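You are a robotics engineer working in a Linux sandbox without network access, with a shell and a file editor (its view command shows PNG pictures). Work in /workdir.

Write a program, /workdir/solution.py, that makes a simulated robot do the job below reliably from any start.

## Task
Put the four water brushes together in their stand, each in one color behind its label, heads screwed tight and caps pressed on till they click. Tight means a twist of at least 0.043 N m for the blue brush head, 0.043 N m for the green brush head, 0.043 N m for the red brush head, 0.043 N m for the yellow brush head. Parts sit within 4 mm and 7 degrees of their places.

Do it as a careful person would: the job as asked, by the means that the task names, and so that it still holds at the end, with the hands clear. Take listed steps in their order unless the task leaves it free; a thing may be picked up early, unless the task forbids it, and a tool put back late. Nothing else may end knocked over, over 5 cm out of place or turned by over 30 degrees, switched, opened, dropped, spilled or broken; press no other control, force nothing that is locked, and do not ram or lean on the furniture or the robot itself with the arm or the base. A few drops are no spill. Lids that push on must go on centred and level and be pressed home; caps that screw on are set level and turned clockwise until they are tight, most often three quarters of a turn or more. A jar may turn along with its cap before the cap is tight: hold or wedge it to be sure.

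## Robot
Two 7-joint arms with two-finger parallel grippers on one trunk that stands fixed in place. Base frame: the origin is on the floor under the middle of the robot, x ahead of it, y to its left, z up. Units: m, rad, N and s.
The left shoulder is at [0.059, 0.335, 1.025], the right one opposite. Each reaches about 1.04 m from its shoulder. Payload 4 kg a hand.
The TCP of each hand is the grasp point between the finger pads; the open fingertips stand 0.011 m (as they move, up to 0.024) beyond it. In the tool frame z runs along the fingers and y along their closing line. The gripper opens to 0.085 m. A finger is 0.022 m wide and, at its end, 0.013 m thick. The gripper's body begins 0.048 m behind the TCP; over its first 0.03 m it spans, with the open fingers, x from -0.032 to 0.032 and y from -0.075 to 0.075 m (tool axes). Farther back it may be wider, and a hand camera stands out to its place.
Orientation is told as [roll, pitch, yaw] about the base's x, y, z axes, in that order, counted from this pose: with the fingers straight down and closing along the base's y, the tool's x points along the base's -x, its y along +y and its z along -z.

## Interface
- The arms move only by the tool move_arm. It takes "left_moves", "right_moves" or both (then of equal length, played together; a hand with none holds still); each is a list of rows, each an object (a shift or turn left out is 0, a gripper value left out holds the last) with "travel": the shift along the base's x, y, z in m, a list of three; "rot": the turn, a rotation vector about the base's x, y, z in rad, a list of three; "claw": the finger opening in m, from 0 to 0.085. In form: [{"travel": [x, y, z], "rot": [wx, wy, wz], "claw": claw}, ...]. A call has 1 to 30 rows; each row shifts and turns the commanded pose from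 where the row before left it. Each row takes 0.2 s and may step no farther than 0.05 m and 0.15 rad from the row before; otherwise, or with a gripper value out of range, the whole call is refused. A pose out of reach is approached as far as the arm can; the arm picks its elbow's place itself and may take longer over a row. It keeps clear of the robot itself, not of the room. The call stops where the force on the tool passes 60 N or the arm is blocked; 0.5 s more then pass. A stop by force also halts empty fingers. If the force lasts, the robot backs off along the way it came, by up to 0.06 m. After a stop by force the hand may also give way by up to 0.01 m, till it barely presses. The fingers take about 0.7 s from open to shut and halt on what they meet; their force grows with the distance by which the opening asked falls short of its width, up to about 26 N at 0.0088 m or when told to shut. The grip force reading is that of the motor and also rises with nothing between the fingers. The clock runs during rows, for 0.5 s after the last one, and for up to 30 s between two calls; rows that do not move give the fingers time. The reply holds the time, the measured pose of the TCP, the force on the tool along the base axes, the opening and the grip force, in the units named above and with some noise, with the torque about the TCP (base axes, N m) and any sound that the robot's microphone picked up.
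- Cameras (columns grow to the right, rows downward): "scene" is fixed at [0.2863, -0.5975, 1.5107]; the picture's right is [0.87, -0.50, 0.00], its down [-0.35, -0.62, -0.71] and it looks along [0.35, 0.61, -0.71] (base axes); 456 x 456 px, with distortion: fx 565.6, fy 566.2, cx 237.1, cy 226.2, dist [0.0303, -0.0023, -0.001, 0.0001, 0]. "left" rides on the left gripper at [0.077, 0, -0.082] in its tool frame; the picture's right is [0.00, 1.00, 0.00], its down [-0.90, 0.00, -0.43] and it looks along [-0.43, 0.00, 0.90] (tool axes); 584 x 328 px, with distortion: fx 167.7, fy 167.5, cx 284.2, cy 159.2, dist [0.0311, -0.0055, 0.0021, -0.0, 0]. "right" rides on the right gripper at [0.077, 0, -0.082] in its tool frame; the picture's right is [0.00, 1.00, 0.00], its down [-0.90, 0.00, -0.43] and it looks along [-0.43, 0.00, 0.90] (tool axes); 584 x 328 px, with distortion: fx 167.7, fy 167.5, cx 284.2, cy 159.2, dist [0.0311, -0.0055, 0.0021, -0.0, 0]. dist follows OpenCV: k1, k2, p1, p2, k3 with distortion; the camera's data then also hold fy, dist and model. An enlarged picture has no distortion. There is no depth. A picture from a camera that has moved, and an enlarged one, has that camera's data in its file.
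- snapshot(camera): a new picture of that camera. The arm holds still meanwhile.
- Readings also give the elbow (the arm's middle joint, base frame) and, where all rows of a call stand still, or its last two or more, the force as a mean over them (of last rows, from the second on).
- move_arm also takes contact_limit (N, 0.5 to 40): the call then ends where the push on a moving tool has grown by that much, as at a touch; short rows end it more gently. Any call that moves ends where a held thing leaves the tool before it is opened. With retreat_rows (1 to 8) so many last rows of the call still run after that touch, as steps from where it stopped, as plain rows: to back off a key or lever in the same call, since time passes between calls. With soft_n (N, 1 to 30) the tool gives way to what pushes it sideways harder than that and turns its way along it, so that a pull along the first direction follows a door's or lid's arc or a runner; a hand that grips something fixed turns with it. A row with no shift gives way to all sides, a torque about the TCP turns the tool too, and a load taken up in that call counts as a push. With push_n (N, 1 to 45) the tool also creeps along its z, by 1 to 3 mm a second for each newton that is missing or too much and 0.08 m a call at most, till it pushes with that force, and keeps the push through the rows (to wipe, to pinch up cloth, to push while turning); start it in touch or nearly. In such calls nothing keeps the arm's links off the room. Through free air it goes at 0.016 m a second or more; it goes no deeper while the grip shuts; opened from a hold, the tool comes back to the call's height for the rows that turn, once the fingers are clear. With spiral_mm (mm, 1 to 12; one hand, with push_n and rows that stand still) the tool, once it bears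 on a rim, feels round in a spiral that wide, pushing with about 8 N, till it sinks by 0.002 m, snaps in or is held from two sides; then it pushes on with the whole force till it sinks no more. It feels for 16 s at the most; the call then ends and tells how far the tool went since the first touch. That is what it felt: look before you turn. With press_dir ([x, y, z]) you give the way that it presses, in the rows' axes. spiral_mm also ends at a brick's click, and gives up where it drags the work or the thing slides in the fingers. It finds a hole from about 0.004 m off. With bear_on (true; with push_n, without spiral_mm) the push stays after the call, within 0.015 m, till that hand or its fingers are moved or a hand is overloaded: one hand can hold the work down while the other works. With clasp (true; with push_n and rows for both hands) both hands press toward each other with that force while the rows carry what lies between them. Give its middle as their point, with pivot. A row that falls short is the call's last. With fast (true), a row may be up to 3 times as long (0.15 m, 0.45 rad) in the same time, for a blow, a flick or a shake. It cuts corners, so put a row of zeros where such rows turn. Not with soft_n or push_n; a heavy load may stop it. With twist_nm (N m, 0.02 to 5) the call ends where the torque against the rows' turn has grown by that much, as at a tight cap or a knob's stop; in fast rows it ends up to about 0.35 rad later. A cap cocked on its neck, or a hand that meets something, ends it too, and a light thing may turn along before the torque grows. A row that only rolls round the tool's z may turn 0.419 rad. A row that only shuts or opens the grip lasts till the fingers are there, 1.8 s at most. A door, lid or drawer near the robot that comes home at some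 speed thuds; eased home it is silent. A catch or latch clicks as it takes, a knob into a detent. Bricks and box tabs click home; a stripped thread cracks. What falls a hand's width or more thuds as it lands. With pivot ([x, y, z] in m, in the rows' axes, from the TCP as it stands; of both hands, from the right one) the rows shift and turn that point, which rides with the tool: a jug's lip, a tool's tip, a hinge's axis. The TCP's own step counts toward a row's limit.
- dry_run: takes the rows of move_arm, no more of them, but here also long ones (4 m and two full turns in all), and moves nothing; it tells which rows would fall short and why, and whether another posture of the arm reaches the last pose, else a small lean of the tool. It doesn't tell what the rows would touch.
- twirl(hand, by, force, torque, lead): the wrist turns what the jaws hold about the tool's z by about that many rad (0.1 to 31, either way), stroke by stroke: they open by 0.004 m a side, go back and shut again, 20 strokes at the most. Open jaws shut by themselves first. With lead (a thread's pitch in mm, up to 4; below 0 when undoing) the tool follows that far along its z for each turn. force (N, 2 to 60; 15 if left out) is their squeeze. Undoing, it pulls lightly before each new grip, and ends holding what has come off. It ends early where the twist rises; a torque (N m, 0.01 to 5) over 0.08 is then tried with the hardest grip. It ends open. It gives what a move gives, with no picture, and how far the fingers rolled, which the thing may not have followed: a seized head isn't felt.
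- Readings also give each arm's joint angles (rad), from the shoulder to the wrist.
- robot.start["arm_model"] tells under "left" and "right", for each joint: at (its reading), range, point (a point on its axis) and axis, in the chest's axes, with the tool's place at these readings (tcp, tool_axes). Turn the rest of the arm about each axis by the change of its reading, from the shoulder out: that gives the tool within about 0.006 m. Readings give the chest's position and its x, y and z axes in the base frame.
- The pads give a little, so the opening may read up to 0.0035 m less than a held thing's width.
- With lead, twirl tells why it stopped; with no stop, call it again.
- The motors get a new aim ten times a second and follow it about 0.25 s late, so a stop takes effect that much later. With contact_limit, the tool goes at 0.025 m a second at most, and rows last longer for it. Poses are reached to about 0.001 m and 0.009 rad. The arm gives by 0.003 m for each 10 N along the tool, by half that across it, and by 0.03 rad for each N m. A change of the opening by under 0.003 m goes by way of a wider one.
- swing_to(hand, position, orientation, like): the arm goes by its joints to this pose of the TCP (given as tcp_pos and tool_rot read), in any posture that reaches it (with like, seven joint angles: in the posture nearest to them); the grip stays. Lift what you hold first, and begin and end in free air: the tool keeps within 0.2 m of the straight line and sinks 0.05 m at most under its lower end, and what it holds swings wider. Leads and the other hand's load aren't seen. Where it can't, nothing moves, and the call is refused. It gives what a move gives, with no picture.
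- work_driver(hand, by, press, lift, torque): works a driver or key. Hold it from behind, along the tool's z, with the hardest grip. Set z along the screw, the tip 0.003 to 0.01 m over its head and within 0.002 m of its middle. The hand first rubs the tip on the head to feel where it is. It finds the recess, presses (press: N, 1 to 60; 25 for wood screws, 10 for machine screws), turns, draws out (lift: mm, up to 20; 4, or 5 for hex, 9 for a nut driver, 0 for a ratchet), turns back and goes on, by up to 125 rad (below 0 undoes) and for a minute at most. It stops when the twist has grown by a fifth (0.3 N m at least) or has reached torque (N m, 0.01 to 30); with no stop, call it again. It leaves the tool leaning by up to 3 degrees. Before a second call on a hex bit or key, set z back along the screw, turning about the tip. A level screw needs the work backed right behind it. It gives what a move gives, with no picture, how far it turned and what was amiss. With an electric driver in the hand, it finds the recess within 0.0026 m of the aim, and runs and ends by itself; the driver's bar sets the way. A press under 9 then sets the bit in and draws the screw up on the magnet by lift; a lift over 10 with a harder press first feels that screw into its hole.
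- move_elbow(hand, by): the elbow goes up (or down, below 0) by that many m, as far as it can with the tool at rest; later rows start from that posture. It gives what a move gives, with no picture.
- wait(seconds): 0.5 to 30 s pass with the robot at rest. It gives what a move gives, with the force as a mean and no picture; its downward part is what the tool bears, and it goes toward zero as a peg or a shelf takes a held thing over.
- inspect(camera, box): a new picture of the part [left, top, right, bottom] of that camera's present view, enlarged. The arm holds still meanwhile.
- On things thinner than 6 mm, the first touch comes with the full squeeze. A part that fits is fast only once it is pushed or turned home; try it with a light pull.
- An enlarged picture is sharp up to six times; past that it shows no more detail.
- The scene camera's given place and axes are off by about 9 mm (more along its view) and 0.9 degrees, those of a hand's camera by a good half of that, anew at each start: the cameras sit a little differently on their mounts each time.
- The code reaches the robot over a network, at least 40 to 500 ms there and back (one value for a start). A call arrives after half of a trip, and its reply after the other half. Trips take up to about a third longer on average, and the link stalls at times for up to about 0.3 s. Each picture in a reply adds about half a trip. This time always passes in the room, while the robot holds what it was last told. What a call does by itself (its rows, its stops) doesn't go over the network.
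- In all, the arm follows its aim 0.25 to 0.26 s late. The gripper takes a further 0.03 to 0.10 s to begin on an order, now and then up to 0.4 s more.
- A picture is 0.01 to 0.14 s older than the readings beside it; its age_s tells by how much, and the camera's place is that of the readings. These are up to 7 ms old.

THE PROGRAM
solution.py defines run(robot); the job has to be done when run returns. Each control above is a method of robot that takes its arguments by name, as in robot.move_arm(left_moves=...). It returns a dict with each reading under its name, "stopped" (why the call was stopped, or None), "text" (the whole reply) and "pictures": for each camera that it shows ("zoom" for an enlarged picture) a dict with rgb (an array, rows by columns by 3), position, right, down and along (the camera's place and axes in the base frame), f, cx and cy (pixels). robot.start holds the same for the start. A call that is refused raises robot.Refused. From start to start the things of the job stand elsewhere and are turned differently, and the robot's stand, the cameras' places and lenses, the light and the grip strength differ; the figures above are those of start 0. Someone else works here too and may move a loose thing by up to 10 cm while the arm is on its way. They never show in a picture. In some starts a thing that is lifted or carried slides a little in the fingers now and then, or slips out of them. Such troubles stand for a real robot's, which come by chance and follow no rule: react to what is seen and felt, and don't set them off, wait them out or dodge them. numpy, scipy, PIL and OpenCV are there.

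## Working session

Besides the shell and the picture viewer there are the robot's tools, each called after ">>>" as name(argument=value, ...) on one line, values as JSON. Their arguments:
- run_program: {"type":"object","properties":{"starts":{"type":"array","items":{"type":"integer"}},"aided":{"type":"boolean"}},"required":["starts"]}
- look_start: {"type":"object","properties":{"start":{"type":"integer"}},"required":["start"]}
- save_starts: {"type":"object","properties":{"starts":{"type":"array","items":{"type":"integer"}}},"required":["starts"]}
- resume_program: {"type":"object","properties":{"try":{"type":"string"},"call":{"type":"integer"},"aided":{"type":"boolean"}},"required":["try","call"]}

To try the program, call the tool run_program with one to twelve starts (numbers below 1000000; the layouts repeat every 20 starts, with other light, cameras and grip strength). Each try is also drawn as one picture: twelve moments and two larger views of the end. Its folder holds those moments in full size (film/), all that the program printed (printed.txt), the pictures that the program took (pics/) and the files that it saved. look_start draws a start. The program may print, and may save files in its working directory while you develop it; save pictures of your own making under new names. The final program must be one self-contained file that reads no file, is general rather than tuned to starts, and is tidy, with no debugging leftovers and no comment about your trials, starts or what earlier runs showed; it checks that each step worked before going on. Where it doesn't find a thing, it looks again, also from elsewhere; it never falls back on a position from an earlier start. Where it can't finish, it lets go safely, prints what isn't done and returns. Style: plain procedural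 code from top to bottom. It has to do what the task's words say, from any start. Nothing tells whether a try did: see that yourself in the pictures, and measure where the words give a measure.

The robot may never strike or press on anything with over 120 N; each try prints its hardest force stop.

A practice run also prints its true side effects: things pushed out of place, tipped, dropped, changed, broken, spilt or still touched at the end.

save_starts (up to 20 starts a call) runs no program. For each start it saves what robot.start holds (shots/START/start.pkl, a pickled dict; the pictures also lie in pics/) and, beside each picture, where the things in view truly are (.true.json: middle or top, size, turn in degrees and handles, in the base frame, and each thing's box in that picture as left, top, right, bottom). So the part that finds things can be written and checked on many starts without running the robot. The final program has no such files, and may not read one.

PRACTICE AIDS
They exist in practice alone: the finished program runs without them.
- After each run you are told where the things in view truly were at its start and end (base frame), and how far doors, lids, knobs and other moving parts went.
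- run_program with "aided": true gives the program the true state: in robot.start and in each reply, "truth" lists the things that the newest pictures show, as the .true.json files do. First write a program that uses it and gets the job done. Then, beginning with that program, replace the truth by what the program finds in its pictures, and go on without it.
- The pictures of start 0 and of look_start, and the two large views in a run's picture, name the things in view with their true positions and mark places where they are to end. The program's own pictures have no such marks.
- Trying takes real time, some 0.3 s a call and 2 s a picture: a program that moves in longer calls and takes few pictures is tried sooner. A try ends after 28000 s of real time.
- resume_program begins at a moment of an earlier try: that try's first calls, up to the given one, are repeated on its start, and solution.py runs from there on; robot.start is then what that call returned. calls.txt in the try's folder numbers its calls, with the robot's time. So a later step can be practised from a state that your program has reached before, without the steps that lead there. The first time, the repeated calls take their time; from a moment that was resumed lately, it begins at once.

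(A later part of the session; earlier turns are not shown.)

>>> run_program(starts=[209,213,214,215,216,217,218,219,220,221,222,223])

```text
start 209: the program ran to its end; ended at 1578 s after 831 calls; force stops 0; side effects: none; picture: runs/035_start209/film.png
truly, at the start (base frame, m): water brush stand middle [0.534, 0.044, 0.781], turned -76.0 degrees; blue brush barrel middle [0.54, 0.297, 0.782], turned -5.0 degrees; green brush barrel middle [0.433, 0.306, 0.782], turned -5.0 degrees; red brush barrel middle [0.604, 0.401, 0.782], turned -5.0 degrees; yellow brush barrel middle [0.497, 0.411, 0.782], turned -5.0 degrees; blue brush head middle [0.478, -0.22, 0.792], turned -90.0 degrees; blue brush cap middle [0.568, -0.34, 0.789], turned -90.0 degrees; green brush head middle [0.478, -0.34, 0.793], turned -90.0 degrees; green brush cap middle [0.568, -0.22, 0.789], turned -90.0 degrees; red brush head middle [0.461, -0.173, 0.795], turned 56.0 degrees; red brush cap middle [0.568, -0.28, 0.789], turned -90.0 degrees; yellow brush head middle [0.478, -0.28, 0.794], turned -90.0 degrees; yellow brush cap middle [0.572, -0.174, 0.789], turned 6.0 degrees; brush barrel board middle [0.518, 0.348, 0.768], turned -95.0 degrees; brush head board middle [0.528, -0.25, 0.771], turned -90.0 degrees; water brush leaflet middle [0.772, 0.05, 0.895], turned -90.0 degrees
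truly, at the end (base frame, m): water brush stand middle [0.535, 0.044, 0.781], turned -76.0 degrees; blue brush barrel middle [0.521, 0.133, 0.817], turned 101.0 degrees; green brush barrel middle [0.536, 0.075, 0.817], turned 102.0 degrees; red brush barrel middle [0.55, 0.017, 0.817], turned 103.0 degrees; yellow brush barrel middle [0.564, -0.041, 0.817], turned 102.0 degrees; blue brush head middle [0.521, 0.133, 0.878], turned 92.0 degrees; blue brush cap middle [0.521, 0.133, 0.897], turned -135.0 degrees; green brush head middle [0.536, 0.075, 0.88], turned 133.0 degrees; green brush cap middle [0.536, 0.075, 0.897], turned -131.0 degrees; red brush head middle [0.55, 0.017, 0.881], turned 179.0 degrees; red brush cap middle [0.55, 0.017, 0.897], turned -44.0 degrees; yellow brush head middle [0.564, -0.041, 0.881], turned 37.0 degrees; yellow brush cap middle [0.564, -0.041, 0.897], turned -40.0 degrees; brush barrel board middle [0.518, 0.348, 0.768], turned -95.0 degrees; brush head board middle [0.528, -0.251, 0.771], turned -90.0 degrees; empty half pan middle [0.745, -0.435, 0.767], turned -108.0 degrees
truly, parts that move: watercolour set lid turns from 0 (shut) to 184 (open) degrees: -0 at the start, -0 to -0 on the way, -0 at the end
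blue head: it does not get tight
All four brushes are together.

start 213: the program ran to its end; ended at 1542 s after 773 calls; force stops 0; side effects: none; picture: runs/035_start213/film.png
truly, at the start (base frame, m): water brush stand middle [0.567, 0.002, 0.781], turned -89.0 degrees; blue brush barrel middle [0.563, 0.271, 0.782], turned 1.0 degrees; green brush barrel middle [0.455, 0.268, 0.782], turned 1.0 degrees; red brush barrel middle [0.615, 0.382, 0.782], turned 1.0 degrees; yellow brush barrel middle [0.507, 0.38, 0.782], turned 1.0 degrees; blue brush head middle [0.463, -0.31, 0.792], turned 101.0 degrees; blue brush cap middle [0.565, -0.42, 0.789], turned -92.0 degrees; green brush head middle [0.475, -0.417, 0.793], turned -92.0 degrees; green brush cap middle [0.568, -0.3, 0.789], turned -92.0 degrees; red brush head middle [0.48, -0.237, 0.795], turned -92.0 degrees; red brush cap middle [0.563, -0.344, 0.789], turned 11.0 degrees; yellow brush head middle [0.477, -0.357, 0.794], turned -92.0 degrees; yellow brush cap middle [0.57, -0.24, 0.789], turned -92.0 degrees; brush head board middle [0.527, -0.329, 0.771], turned -92.0 degrees; brush barrel board middle [0.535, 0.319, 0.768], turned -89.0 degrees; water brush leaflet middle [0.772, 0.0, 0.895], turned -90.0 degrees
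truly, at the end (base frame, m): water brush stand middle [0.567, 0.002, 0.781], turned -89.0 degrees; blue brush barrel middle [0.574, 0.092, 0.817], turned 88.0 degrees; green brush barrel middle [0.575, 0.032, 0.817], turned 88.0 degrees; red brush barrel middle [0.575, -0.028, 0.817], turned 89.0 degrees; yellow brush barrel middle [0.575, -0.088, 0.817], turned 89.0 degrees; blue brush head middle [0.574, 0.092, 0.878], turned -91.0 degrees; blue brush cap middle [0.574, 0.092, 0.897], turned -152.0 degrees; green brush head middle [0.575, 0.032, 0.88], turned -32.0 degrees; green brush cap middle [0.575, 0.032, 0.897], turned -140.0 degrees; red brush head middle [0.575, -0.028, 0.881], turned 118.0 degrees; red brush cap middle [0.575, -0.028, 0.897], turned -48.0 degrees; yellow brush head middle [0.576, -0.088, 0.881], turned -43.0 degrees; yellow brush cap middle [0.576, -0.088, 0.897], turned 69.0 degrees; brush head board middle [0.525, -0.33, 0.771], turned -91.0 degrees; brush barrel board middle [0.535, 0.319, 0.768], turned -89.0 degrees; empty half pan middle [0.745, -0.485, 0.767], turned -108.0 degrees
truly, parts that move: watercolour set lid turns from 0 (shut) to 184 (open) degrees: -0 at the start, -0 to -0 on the way, -0 at the end
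All four brushes are together.

start 214: the program ran to its end; ended at 1344 s after 770 calls; force stops 0; side effects: none; picture: runs/035_start214/film.png
truly, at the start (base frame, m): water brush stand middle [0.564, 0.009, 0.781], turned -91.0 degrees; blue brush barrel middle [0.609, 0.272, 0.782], turned -1.0 degrees; green brush barrel middle [0.501, 0.273, 0.782], turned -1.0 degrees; red brush barrel middle [0.664, 0.382, 0.782], turned -1.0 degrees; yellow brush barrel middle [0.556, 0.383, 0.782], turned -1.0 degrees; blue brush head middle [0.53, -0.259, 0.792], turned -91.0 degrees; blue brush cap middle [0.617, -0.381, 0.789], turned -91.0 degrees; green brush head middle [0.527, -0.379, 0.793], turned -91.0 degrees; green brush cap middle [0.62, -0.261, 0.789], turned -91.0 degrees; red brush head middle [0.531, -0.199, 0.795], turned -91.0 degrees; red brush cap middle [0.618, -0.321, 0.789], turned -91.0 degrees; yellow brush head middle [0.516, -0.301, 0.794], turned 84.0 degrees; yellow brush cap middle [0.621, -0.201, 0.789], turned -91.0 degrees; brush head board middle [0.579, -0.29, 0.771], turned -91.0 degrees; brush barrel board middle [0.583, 0.321, 0.768], turned -91.0 degrees; water brush leaflet middle [0.822, 0.0, 0.895], turned -90.0 degrees
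truly, at the end (base frame, m): water brush stand middle [0.565, 0.009, 0.781], turned -91.0 degrees; blue brush barrel middle [0.575, 0.099, 0.817], turned 86.0 degrees; green brush barrel middle [0.574, 0.039, 0.817], turned 87.0 degrees; red brush barrel middle [0.572, -0.021, 0.817], turned 87.0 degrees; yellow brush barrel middle [0.571, -0.081, 0.817], turned 87.0 degrees; blue brush head middle [0.575, 0.099, 0.878], turned 5.0 degrees; blue brush cap middle [0.575, 0.099, 0.897], turned 37.0 degrees; green brush head middle [0.574, 0.039, 0.88], turned 115.0 degrees; green brush cap middle [0.574, 0.039, 0.897], turned 97.0 degrees; red brush head middle [0.572, -0.021, 0.881], turned 97.0 degrees; red brush cap middle [0.572, -0.021, 0.897], turned -169.0 degrees; yellow brush head middle [0.571, -0.081, 0.881], turned -89.0 degrees; yellow brush cap middle [0.571, -0.081, 0.897], turned 77.0 degrees; brush barrel board middle [0.583, 0.321, 0.768], turned -91.0 degrees; brush head board middle [0.579, -0.29, 0.771], turned -91.0 degrees; empty half pan middle [0.795, -0.485, 0.767], turned -108.0 degrees
truly, parts that move: watercolour set lid turns from 0 (shut) to 184 (open) degrees: -0 at the start, -0 to -0 on the way, -0 at the end
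All four brushes are together.

start 215: the program ran to its end; ended at 1528 s after 815 calls; force stops 0; side effects: none; picture: runs/035_start215/film.png
truly, at the start (base frame, m): water brush stand middle [0.659, -0.004, 0.781], turned -90.0 degrees; blue brush barrel middle [0.651, 0.266, 0.782], turned -4.0 degrees; green brush barrel middle [0.544, 0.274, 0.782], turned -4.0 degrees; red brush barrel middle [0.713, 0.372, 0.782], turned -4.0 degrees; yellow brush barrel middle [0.606, 0.38, 0.782], turned -4.0 degrees; blue brush head middle [0.573, -0.284, 0.792], turned -135.0 degrees; blue brush cap middle [0.663, -0.385, 0.789], turned -89.0 degrees; green brush head middle [0.583, -0.371, 0.793], turned -35.0 degrees; green brush cap middle [0.661, -0.265, 0.789], turned -89.0 degrees; red brush head middle [0.57, -0.207, 0.795], turned -89.0 degrees; red brush cap middle [0.662, -0.325, 0.789], turned -89.0 degrees; yellow brush head middle [0.572, -0.327, 0.794], turned -89.0 degrees; yellow brush cap middle [0.66, -0.205, 0.789], turned -89.0 degrees; brush head board middle [0.622, -0.296, 0.771], turned -89.0 degrees; brush barrel board middle [0.628, 0.317, 0.768], turned -94.0 degrees; water brush leaflet middle [0.872, 0.0, 0.895], turned -90.0 degrees
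truly, at the end (base frame, m): water brush stand middle [0.659, -0.004, 0.781], turned -90.0 degrees; blue brush barrel middle [0.668, 0.086, 0.817], turned 88.0 degrees; green brush barrel middle [0.667, 0.026, 0.817], turned 87.0 degrees; red brush barrel middle [0.667, -0.034, 0.817], turned 87.0 degrees; yellow brush barrel middle [0.666, -0.094, 0.817], turned 87.0 degrees; blue brush head middle [0.668, 0.086, 0.878], turned -137.0 degrees; blue brush cap middle [0.668, 0.086, 0.897], turned 24.0 degrees; green brush head middle [0.667, 0.026, 0.88], turned -68.0 degrees; green brush cap middle [0.667, 0.026, 0.897], turned -60.0 degrees; red brush head middle [0.667, -0.034, 0.881], turned 28.0 degrees; red brush cap middle [0.667, -0.034, 0.897], turned -29.0 degrees; yellow brush head middle [0.666, -0.094, 0.881], turned 77.0 degrees; yellow brush cap middle [0.666, -0.094, 0.897], turned 81.0 degrees; brush barrel board middle [0.628, 0.317, 0.768], turned -94.0 degrees; brush head board middle [0.622, -0.296, 0.771], turned -89.0 degrees
truly, parts that move: watercolour set lid turns from 0 (shut) to 184 (open) degrees: -0 at the start, -0 to -0 on the way, -0 at the end
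All four brushes are together.

start 216: the program ran to its end; ended at 1610 s after 845 calls; force stops 0; side effects: none; picture: runs/035_start216/film.png
truly, at the start (base frame, m): water brush stand middle [0.612, -0.057, 0.781], turned -87.0 degrees; blue brush barrel middle [0.599, 0.211, 0.782], turned 0.0 degrees; green brush barrel middle [0.491, 0.211, 0.782], turned 0.0 degrees; red brush barrel middle [0.653, 0.321, 0.782], turned 0.0 degrees; yellow brush barrel middle [0.545, 0.321, 0.782], turned 0.0 degrees; blue brush head middle [0.528, -0.309, 0.792], turned -33.0 degrees; blue brush cap middle [0.618, -0.44, 0.789], turned -90.0 degrees; green brush head middle [0.528, -0.44, 0.793], turned -90.0 degrees; green brush cap middle [0.634, -0.303, 0.789], turned 56.0 degrees; red brush head middle [0.528, -0.26, 0.795], turned -90.0 degrees; red brush cap middle [0.628, -0.386, 0.789], turned -117.0 degrees; yellow brush head middle [0.528, -0.38, 0.794], turned -90.0 degrees; yellow brush cap middle [0.618, -0.26, 0.789], turned -90.0 degrees; brush head board middle [0.578, -0.35, 0.771], turned -90.0 degrees; brush barrel board middle [0.572, 0.26, 0.768], turned -90.0 degrees
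truly, at the end (base frame, m): water brush stand middle [0.612, -0.057, 0.781], turned -87.0 degrees; blue brush barrel middle [0.616, 0.033, 0.817], turned 90.0 degrees; green brush barrel middle [0.618, -0.027, 0.817], turned 91.0 degrees; red brush barrel middle [0.621, -0.087, 0.817], turned 91.0 degrees; yellow brush barrel middle [0.624, -0.147, 0.817], turned 90.0 degrees; blue brush head middle [0.616, 0.033, 0.878], turned 142.0 degrees; blue brush cap middle [0.616, 0.033, 0.897], turned 38.0 degrees; green brush head middle [0.618, -0.027, 0.88], turned -21.0 degrees; green brush cap middle [0.618, -0.027, 0.897], turned -25.0 degrees; red brush head middle [0.621, -0.087, 0.881], turned 92.0 degrees; red brush cap middle [0.621, -0.087, 0.897], turned 151.0 degrees; yellow brush head middle [0.624, -0.147, 0.881], turned 52.0 degrees; yellow brush cap middle [0.624, -0.147, 0.897], turned 60.0 degrees; brush head board middle [0.578, -0.35, 0.771], turned -90.0 degrees; brush barrel board middle [0.572, 0.26, 0.768], turned -90.0 degrees; empty half pan middle [0.795, -0.535, 0.767], turned -108.0 degrees
truly, parts that move: watercolour set lid turns from 0 (shut) to 184 (open) degrees: -0 at the start, -0 to -0 on the way, -0 at the end
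green head: it left the fingers
green head: it needs another grip to be turned
blue cap: it left the fingers
All four brushes are together.

start 217: the program ran to its end; ended at 1529 s after 810 calls; force stops 0; side effects: none; picture: runs/035_start217/film.png
truly, at the start (base frame, m): water brush stand middle [0.597, 0.098, 0.781], turned -76.0 degrees; blue brush barrel middle [0.606, 0.358, 0.782], turned -3.0 degrees; green brush barrel middle [0.498, 0.363, 0.782], turned -3.0 degrees; red brush barrel middle [0.665, 0.465, 0.782], turned -3.0 degrees; yellow brush barrel middle [0.557, 0.47, 0.782], turned -3.0 degrees; blue brush head middle [0.528, -0.17, 0.792], turned -90.0 degrees; blue brush cap middle [0.618, -0.29, 0.789], turned -90.0 degrees; green brush head middle [0.528, -0.29, 0.793], turned -90.0 degrees; green brush cap middle [0.6, -0.16, 0.789], turned 51.0 degrees; red brush head middle [0.528, -0.11, 0.795], turned -90.0 degrees; red brush cap middle [0.608, -0.22, 0.789], turned -72.0 degrees; yellow brush head middle [0.528, -0.23, 0.794], turned -90.0 degrees; yellow brush cap middle [0.618, -0.11, 0.789], turned -90.0 degrees; brush head board middle [0.578, -0.2, 0.771], turned -90.0 degrees; brush barrel board middle [0.581, 0.408, 0.768], turned -93.0 degrees; water brush leaflet middle [0.822, 0.1, 0.895], turned -90.0 degrees
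truly, at the end (base frame, m): water brush stand middle [0.543, 0.096, 0.781], turned -77.0 degrees; blue brush barrel middle [0.531, 0.186, 0.817], turned 101.0 degrees; green brush barrel middle [0.544, 0.127, 0.817], turned 100.0 degrees; red brush barrel middle [0.558, 0.068, 0.817], turned 100.0 degrees; yellow brush barrel middle [0.57, 0.01, 0.817], turned 100.0 degrees; blue brush head middle [0.531, 0.186, 0.878], turned -19.0 degrees; blue brush cap middle [0.531, 0.186, 0.897], turned 24.0 degrees; green brush head middle [0.544, 0.127, 0.88], turned 91.0 degrees; green brush cap middle [0.544, 0.127, 0.897], turned -126.0 degrees; red brush head middle [0.558, 0.068, 0.881], turned 72.0 degrees; red brush cap middle [0.558, 0.068, 0.897], turned -109.0 degrees; yellow brush head middle [0.57, 0.01, 0.881], turned 91.0 degrees; yellow brush cap middle [0.57, 0.01, 0.897], turned -99.0 degrees; brush barrel board middle [0.581, 0.408, 0.768], turned -93.0 degrees; brush head board middle [0.578, -0.2, 0.771], turned -90.0 degrees; empty half pan middle [0.795, -0.385, 0.767], turned -108.0 degrees
truly, parts that move: watercolour set lid turns from 0 (shut) to 184 (open) degrees: -0 at the start, -0 to -0 on the way, -0 at the end
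All four brushes are together.

start 218: the program ran to its end; ended at 1657 s after 750 calls; force stops 0; side effects: none; picture: runs/035_start218/film.png
truly, at the start (base frame, m): water brush stand middle [0.559, -0.001, 0.781], turned 111.0 degrees; blue brush barrel middle [0.601, 0.253, 0.782], turned -1.0 degrees; green brush barrel middle [0.493, 0.254, 0.782], turned -1.0 degrees; red brush barrel middle [0.656, 0.362, 0.782], turned -1.0 degrees; yellow brush barrel middle [0.548, 0.364, 0.782], turned -1.0 degrees; blue brush head middle [0.528, -0.27, 0.792], turned -90.0 degrees; blue brush cap middle [0.618, -0.39, 0.789], turned -90.0 degrees; green brush head middle [0.514, -0.388, 0.793], turned -134.0 degrees; green brush cap middle [0.618, -0.27, 0.789], turned -90.0 degrees; red brush head middle [0.528, -0.21, 0.795], turned -90.0 degrees; red brush cap middle [0.602, -0.331, 0.789], turned -3.0 degrees; yellow brush head middle [0.528, -0.33, 0.794], turned -90.0 degrees; yellow brush cap middle [0.608, -0.195, 0.789], turned -66.0 degrees; brush head board middle [0.578, -0.3, 0.771], turned -90.0 degrees; brush barrel board middle [0.574, 0.302, 0.768], turned -91.0 degrees; water brush leaflet middle [0.822, 0.0, 0.895], turned -90.0 degrees
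truly, at the end (base frame, m): water brush stand middle [0.559, -0.001, 0.781], turned 111.0 degrees; blue brush barrel middle [0.584, -0.088, 0.817], turned 109.0 degrees; green brush barrel middle [0.562, -0.032, 0.817], turned 109.0 degrees; red brush barrel middle [0.541, 0.024, 0.817], turned 109.0 degrees; yellow brush barrel middle [0.52, 0.08, 0.817], turned 108.0 degrees; blue brush head middle [0.584, -0.088, 0.878], turned 52.0 degrees; blue brush cap middle [0.584, -0.088, 0.897], turned 82.0 degrees; green brush head middle [0.562, -0.032, 0.88], turned 154.0 degrees; green brush cap middle [0.562, -0.032, 0.897], turned -69.0 degrees; red brush head middle [0.541, 0.024, 0.881], turned 120.0 degrees; red brush cap middle [0.541, 0.024, 0.897], turned -92.0 degrees; yellow brush head middle [0.52, 0.08, 0.881], turned 180.0 degrees; yellow brush cap middle [0.52, 0.08, 0.897], turned -95.0 degrees; brush barrel board middle [0.574, 0.302, 0.768], turned -91.0 degrees; brush head board middle [0.578, -0.3, 0.771], turned -90.0 degrees; empty half pan middle [0.795, -0.485, 0.767], turned -108.0 degrees
truly, parts that move: watercolour set lid turns from 0 (shut) to 184 (open) degrees: -0 at the start, -0 to -0 on the way, -0 at the end
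All four brushes are together.

start 219: the program ran to its end; ended at 1267 s after 734 calls; force stops 0; side effects: none; picture: runs/035_start219/film.png
truly, at the start (base frame, m): water brush stand middle [0.513, -0.017, 0.781], turned -92.0 degrees; blue brush barrel middle [0.506, 0.233, 0.782], turned -1.0 degrees; green brush barrel middle [0.398, 0.235, 0.782], turned -1.0 degrees; red brush barrel middle [0.561, 0.343, 0.782], turned -1.0 degrees; yellow brush barrel middle [0.453, 0.344, 0.782], turned -1.0 degrees; blue brush head middle [0.407, -0.296, 0.792], turned 44.0 degrees; blue brush cap middle [0.503, -0.42, 0.789], turned -88.0 degrees; green brush head middle [0.431, -0.421, 0.793], turned -84.0 degrees; green brush cap middle [0.508, -0.292, 0.789], turned -84.0 degrees; red brush head middle [0.412, -0.242, 0.795], turned -84.0 degrees; red brush cap middle [0.514, -0.352, 0.789], turned -84.0 degrees; yellow brush head middle [0.425, -0.361, 0.794], turned -84.0 degrees; yellow brush cap middle [0.502, -0.233, 0.789], turned -84.0 degrees; brush head board middle [0.471, -0.326, 0.771], turned -84.0 degrees; brush barrel board middle [0.479, 0.283, 0.768], turned -91.0 degrees; water brush leaflet middle [0.722, 0.0, 0.895], turned -90.0 degrees
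truly, at the end (base frame, m): water brush stand middle [0.514, -0.017, 0.781], turned -92.0 degrees; blue brush barrel middle [0.525, 0.073, 0.817], turned 86.0 degrees; green brush barrel middle [0.523, 0.013, 0.817], turned 87.0 degrees; red brush barrel middle [0.521, -0.047, 0.817], turned 87.0 degrees; yellow brush barrel middle [0.518, -0.107, 0.817], turned 86.0 degrees; blue brush head middle [0.525, 0.073, 0.878], turned 145.0 degrees; blue brush cap middle [0.525, 0.073, 0.897], turned -160.0 degrees; green brush head middle [0.523, 0.013, 0.88], turned -18.0 degrees; green brush cap middle [0.523, 0.013, 0.897], turned -96.0 degrees; red brush head middle [0.521, -0.047, 0.881], turned -37.0 degrees; red brush cap middle [0.521, -0.047, 0.897], turned -97.0 degrees; yellow brush head middle [0.518, -0.107, 0.881], turned -29.0 degrees; yellow brush cap middle [0.518, -0.107, 0.897], turned 73.0 degrees; brush head board middle [0.471, -0.326, 0.771], turned -84.0 degrees; brush barrel board middle [0.479, 0.283, 0.768], turned -91.0 degrees; empty half pan middle [0.695, -0.485, 0.767], turned -108.0 degrees
truly, parts that move: watercolour set lid turns from 0 (shut) to 184 (open) degrees: -0 at the start, -0 to -0 on the way, -0 at the end
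All four brushes are together.

start 220: the program ran to its end; ended at 1379 s after 827 calls; force stops 0; side effects: none; picture: runs/035_start220/film.png
truly, at the start (base frame, m): water brush stand middle [0.628, 0.061, 0.781], turned 107.0 degrees; blue brush barrel middle [0.649, 0.319, 0.782], turned -3.0 degrees; green brush barrel middle [0.541, 0.324, 0.782], turned -3.0 degrees; red brush barrel middle [0.708, 0.426, 0.782], turned -3.0 degrees; yellow brush barrel middle [0.6, 0.431, 0.782], turned -3.0 degrees; blue brush head middle [0.578, -0.22, 0.792], turned -90.0 degrees; blue brush cap middle [0.663, -0.324, 0.789], turned 8.0 degrees; green brush head middle [0.578, -0.34, 0.793], turned -90.0 degrees; green brush cap middle [0.668, -0.22, 0.789], turned -90.0 degrees; red brush head middle [0.578, -0.16, 0.795], turned -90.0 degrees; red brush cap middle [0.668, -0.28, 0.789], turned -90.0 degrees; yellow brush head middle [0.584, -0.296, 0.794], turned -77.0 degrees; yellow brush cap middle [0.668, -0.16, 0.789], turned -90.0 degrees; brush head board middle [0.628, -0.25, 0.771], turned -90.0 degrees; brush barrel board middle [0.624, 0.369, 0.768], turned -93.0 degrees
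truly, at the end (base frame, m): water brush stand middle [0.628, 0.061, 0.781], turned 107.0 degrees; blue brush barrel middle [0.647, -0.027, 0.817], turned 105.0 degrees; green brush barrel middle [0.63, 0.031, 0.817], turned 105.0 degrees; red brush barrel middle [0.612, 0.088, 0.817], turned 106.0 degrees; yellow brush barrel middle [0.595, 0.146, 0.817], turned 105.0 degrees; blue brush head middle [0.647, -0.027, 0.878], turned 142.0 degrees; blue brush cap middle [0.647, -0.027, 0.897], turned -165.0 degrees; green brush head middle [0.63, 0.031, 0.88], turned 6.0 degrees; green brush cap middle [0.63, 0.031, 0.897], turned -98.0 degrees; red brush head middle [0.612, 0.088, 0.881], turned -24.0 degrees; red brush cap middle [0.612, 0.088, 0.897], turned -39.0 degrees; yellow brush head middle [0.595, 0.146, 0.881], turned -81.0 degrees; yellow brush cap middle [0.595, 0.146, 0.897], turned 17.0 degrees; brush barrel board middle [0.624, 0.369, 0.768], turned -93.0 degrees; brush head board middle [0.628, -0.25, 0.771], turned -90.0 degrees; empty half pan middle [0.845, -0.435, 0.767], turned -108.0 degrees
truly, parts that move: watercolour set lid turns from 0 (shut) to 184 (open) degrees: -0 at the start, -0 to -0 on the way, -0 at the end
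green cap: it left the fingers
All four brushes are together.

start 221: the program ran to its end; ended at 1522 s after 825 calls; force stops 0; side effects: none; picture: runs/035_start221/film.png
truly, at the start (base frame, m): water brush stand middle [0.625, -0.061, 0.781], turned -95.0 degrees; blue brush barrel middle [0.603, 0.182, 0.782], turned -3.0 degrees; green brush barrel middle [0.495, 0.187, 0.782], turned -3.0 degrees; red brush barrel middle [0.662, 0.289, 0.782], turned -3.0 degrees; yellow brush barrel middle [0.554, 0.294, 0.782], turned -3.0 degrees; blue brush head middle [0.514, -0.341, 0.792], turned 70.0 degrees; blue brush cap middle [0.594, -0.455, 0.789], turned -18.0 degrees; green brush head middle [0.522, -0.452, 0.793], turned -90.0 degrees; green brush cap middle [0.612, -0.333, 0.789], turned -90.0 degrees; red brush head middle [0.523, -0.272, 0.795], turned -90.0 degrees; red brush cap middle [0.612, -0.393, 0.789], turned -90.0 degrees; yellow brush head middle [0.522, -0.392, 0.794], turned -90.0 degrees; yellow brush cap middle [0.613, -0.273, 0.789], turned -90.0 degrees; brush head board middle [0.572, -0.362, 0.771], turned -90.0 degrees; empty half pan middle [0.795, -0.535, 0.767], turned -108.0 degrees; brush barrel board middle [0.578, 0.232, 0.768], turned -93.0 degrees
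truly, at the end (base frame, m): water brush stand middle [0.625, -0.061, 0.781], turned -95.0 degrees; blue brush barrel middle [0.64, 0.028, 0.817], turned 83.0 degrees; green brush barrel middle [0.635, -0.032, 0.817], turned 84.0 degrees; red brush barrel middle [0.63, -0.092, 0.817], turned 83.0 degrees; yellow brush barrel middle [0.625, -0.151, 0.817], turned 83.0 degrees; blue brush head middle [0.64, 0.028, 0.878], turned -97.0 degrees; blue brush cap middle [0.64, 0.028, 0.897], turned 117.0 degrees; green brush head middle [0.635, -0.032, 0.88], turned -36.0 degrees; green brush cap middle [0.635, -0.032, 0.897], turned 85.0 degrees; red brush head middle [0.63, -0.092, 0.881], turned 73.0 degrees; red brush cap middle [0.63, -0.092, 0.897], turned -165.0 degrees; yellow brush head middle [0.625, -0.151, 0.881], turned 54.0 degrees; yellow brush cap middle [0.625, -0.151, 0.897], turned 64.0 degrees; brush head board middle [0.572, -0.362, 0.771], turned -90.0 degrees; brush barrel board middle [0.578, 0.232, 0.768], turned -93.0 degrees; empty half pan middle [0.795, -0.535, 0.767], turned -108.0 degrees
truly, parts that move: watercolour set lid turns from 0 (shut) to 184 (open) degrees: -0 at the start, -0 to -0 on the way, -0 at the end
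red head: it is not to be seen
All four brushes are together.

start 222: the program ran to its end; ended at 1339 s after 776 calls; force stops 0; side effects: none; picture: runs/035_start222/film.png
truly, at the start (base frame, m): water brush stand middle [0.556, 0.04, 0.781], turned -93.0 degrees; blue brush barrel middle [0.604, 0.302, 0.782], turned 1.0 degrees; green brush barrel middle [0.496, 0.3, 0.782], turned 1.0 degrees; red brush barrel middle [0.656, 0.413, 0.782], turned 1.0 degrees; yellow brush barrel middle [0.548, 0.411, 0.782], turned 1.0 degrees; blue brush head middle [0.529, -0.23, 0.792], turned -90.0 degrees; blue brush cap middle [0.603, -0.352, 0.789], turned 134.0 degrees; green brush head middle [0.528, -0.35, 0.793], turned -90.0 degrees; green brush cap middle [0.602, -0.245, 0.789], turned 155.0 degrees; red brush head middle [0.529, -0.17, 0.795], turned -90.0 degrees; red brush cap middle [0.618, -0.29, 0.789], turned -90.0 degrees; yellow brush head middle [0.517, -0.307, 0.794], turned -78.0 degrees; yellow brush cap middle [0.619, -0.17, 0.789], turned -90.0 degrees; brush head board middle [0.579, -0.26, 0.771], turned -90.0 degrees; brush barrel board middle [0.576, 0.35, 0.768], turned -89.0 degrees; water brush leaflet middle [0.822, 0.05, 0.895], turned -90.0 degrees
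truly, at the end (base frame, m): water brush stand middle [0.557, 0.041, 0.781], turned -93.0 degrees; blue brush barrel middle [0.57, 0.131, 0.817], turned 86.0 degrees; green brush barrel middle [0.567, 0.07, 0.817], turned 84.0 degrees; red brush barrel middle [0.563, 0.01, 0.817], turned 84.0 degrees; yellow brush barrel middle [0.56, -0.05, 0.817], turned 85.0 degrees; blue brush head middle [0.57, 0.131, 0.878], turned -2.0 degrees; blue brush cap middle [0.57, 0.131, 0.897], turned -89.0 degrees; green brush head middle [0.567, 0.07, 0.88], turned -35.0 degrees; green brush cap middle [0.567, 0.07, 0.897], turned -17.0 degrees; red brush head middle [0.563, 0.01, 0.881], turned 84.0 degrees; red brush cap middle [0.563, 0.01, 0.897], turned -163.0 degrees; yellow brush head middle [0.56, -0.05, 0.881], turned 127.0 degrees; yellow brush cap middle [0.56, -0.05, 0.897], turned 68.0 degrees; brush barrel board middle [0.576, 0.35, 0.768], turned -89.0 degrees; brush head board middle [0.579, -0.26, 0.771], turned -90.0 degrees; empty half pan middle [0.795, -0.435, 0.767], turned -108.0 degrees
truly, parts that move: watercolour set lid turns from 0 (shut) to 184 (open) degrees: -0 at the start, -0 to -0 on the way, -0 at the end
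All four brushes are together.

start 223: the program ran to its end; ended at 1498 s after 778 calls; force stops 0; side effects: none; picture: runs/035_start223/film.png
truly, at the start (base frame, m): water brush stand middle [0.555, 0.009, 0.781], turned -83.0 degrees; blue brush barrel middle [0.555, 0.251, 0.782], turned 0.0 degrees; green brush barrel middle [0.447, 0.251, 0.782], turned 0.0 degrees; red brush barrel middle [0.609, 0.361, 0.782], turned 0.0 degrees; yellow brush barrel middle [0.501, 0.361, 0.782], turned 0.0 degrees; blue brush head middle [0.478, -0.256, 0.792], turned -96.0 degrees; blue brush cap middle [0.556, -0.385, 0.789], turned -96.0 degrees; green brush head middle [0.466, -0.376, 0.793], turned -96.0 degrees; green brush cap middle [0.568, -0.265, 0.789], turned -96.0 degrees; red brush head middle [0.484, -0.197, 0.795], turned -96.0 degrees; red brush cap middle [0.562, -0.325, 0.789], turned -96.0 degrees; yellow brush head middle [0.472, -0.316, 0.794], turned -96.0 degrees; yellow brush cap middle [0.574, -0.205, 0.789], turned -96.0 degrees; brush head board middle [0.525, -0.291, 0.771], turned -96.0 degrees; brush barrel board middle [0.528, 0.3, 0.768], turned -90.0 degrees; water brush leaflet middle [0.772, 0.0, 0.895], turned -90.0 degrees
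truly, at the end (base frame, m): water brush stand middle [0.556, 0.01, 0.781], turned -83.0 degrees; blue brush barrel middle [0.552, 0.1, 0.817], turned 95.0 degrees; green brush barrel middle [0.56, 0.04, 0.817], turned 95.0 degrees; red brush barrel middle [0.567, -0.019, 0.817], turned 96.0 degrees; yellow brush barrel middle [0.575, -0.079, 0.817], turned 95.0 degrees; blue brush head middle [0.552, 0.1, 0.878], turned 80.0 degrees; blue brush cap middle [0.552, 0.1, 0.897], turned -149.0 degrees; green brush head middle [0.56, 0.04, 0.88], turned -21.0 degrees; green brush cap middle [0.56, 0.04, 0.897], turned -158.0 degrees; red brush head middle [0.567, -0.019, 0.881], turned 91.0 degrees; red brush cap middle [0.567, -0.019, 0.897], turned -160.0 degrees; yellow brush head middle [0.575, -0.079, 0.881], turned -161.0 degrees; yellow brush cap middle [0.575, -0.079, 0.897], turned 72.0 degrees; brush barrel board middle [0.528, 0.3, 0.768], turned -90.0 degrees; brush head board middle [0.525, -0.291, 0.771], turned -96.0 degrees; empty half pan middle [0.745, -0.485, 0.767], turned -108.0 degrees
truly, parts that move: watercolour set lid turns from 0 (shut) to 184 (open) degrees: -0 at the start, -0 to -0 on the way, -0 at the end
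All four brushes are together.
```

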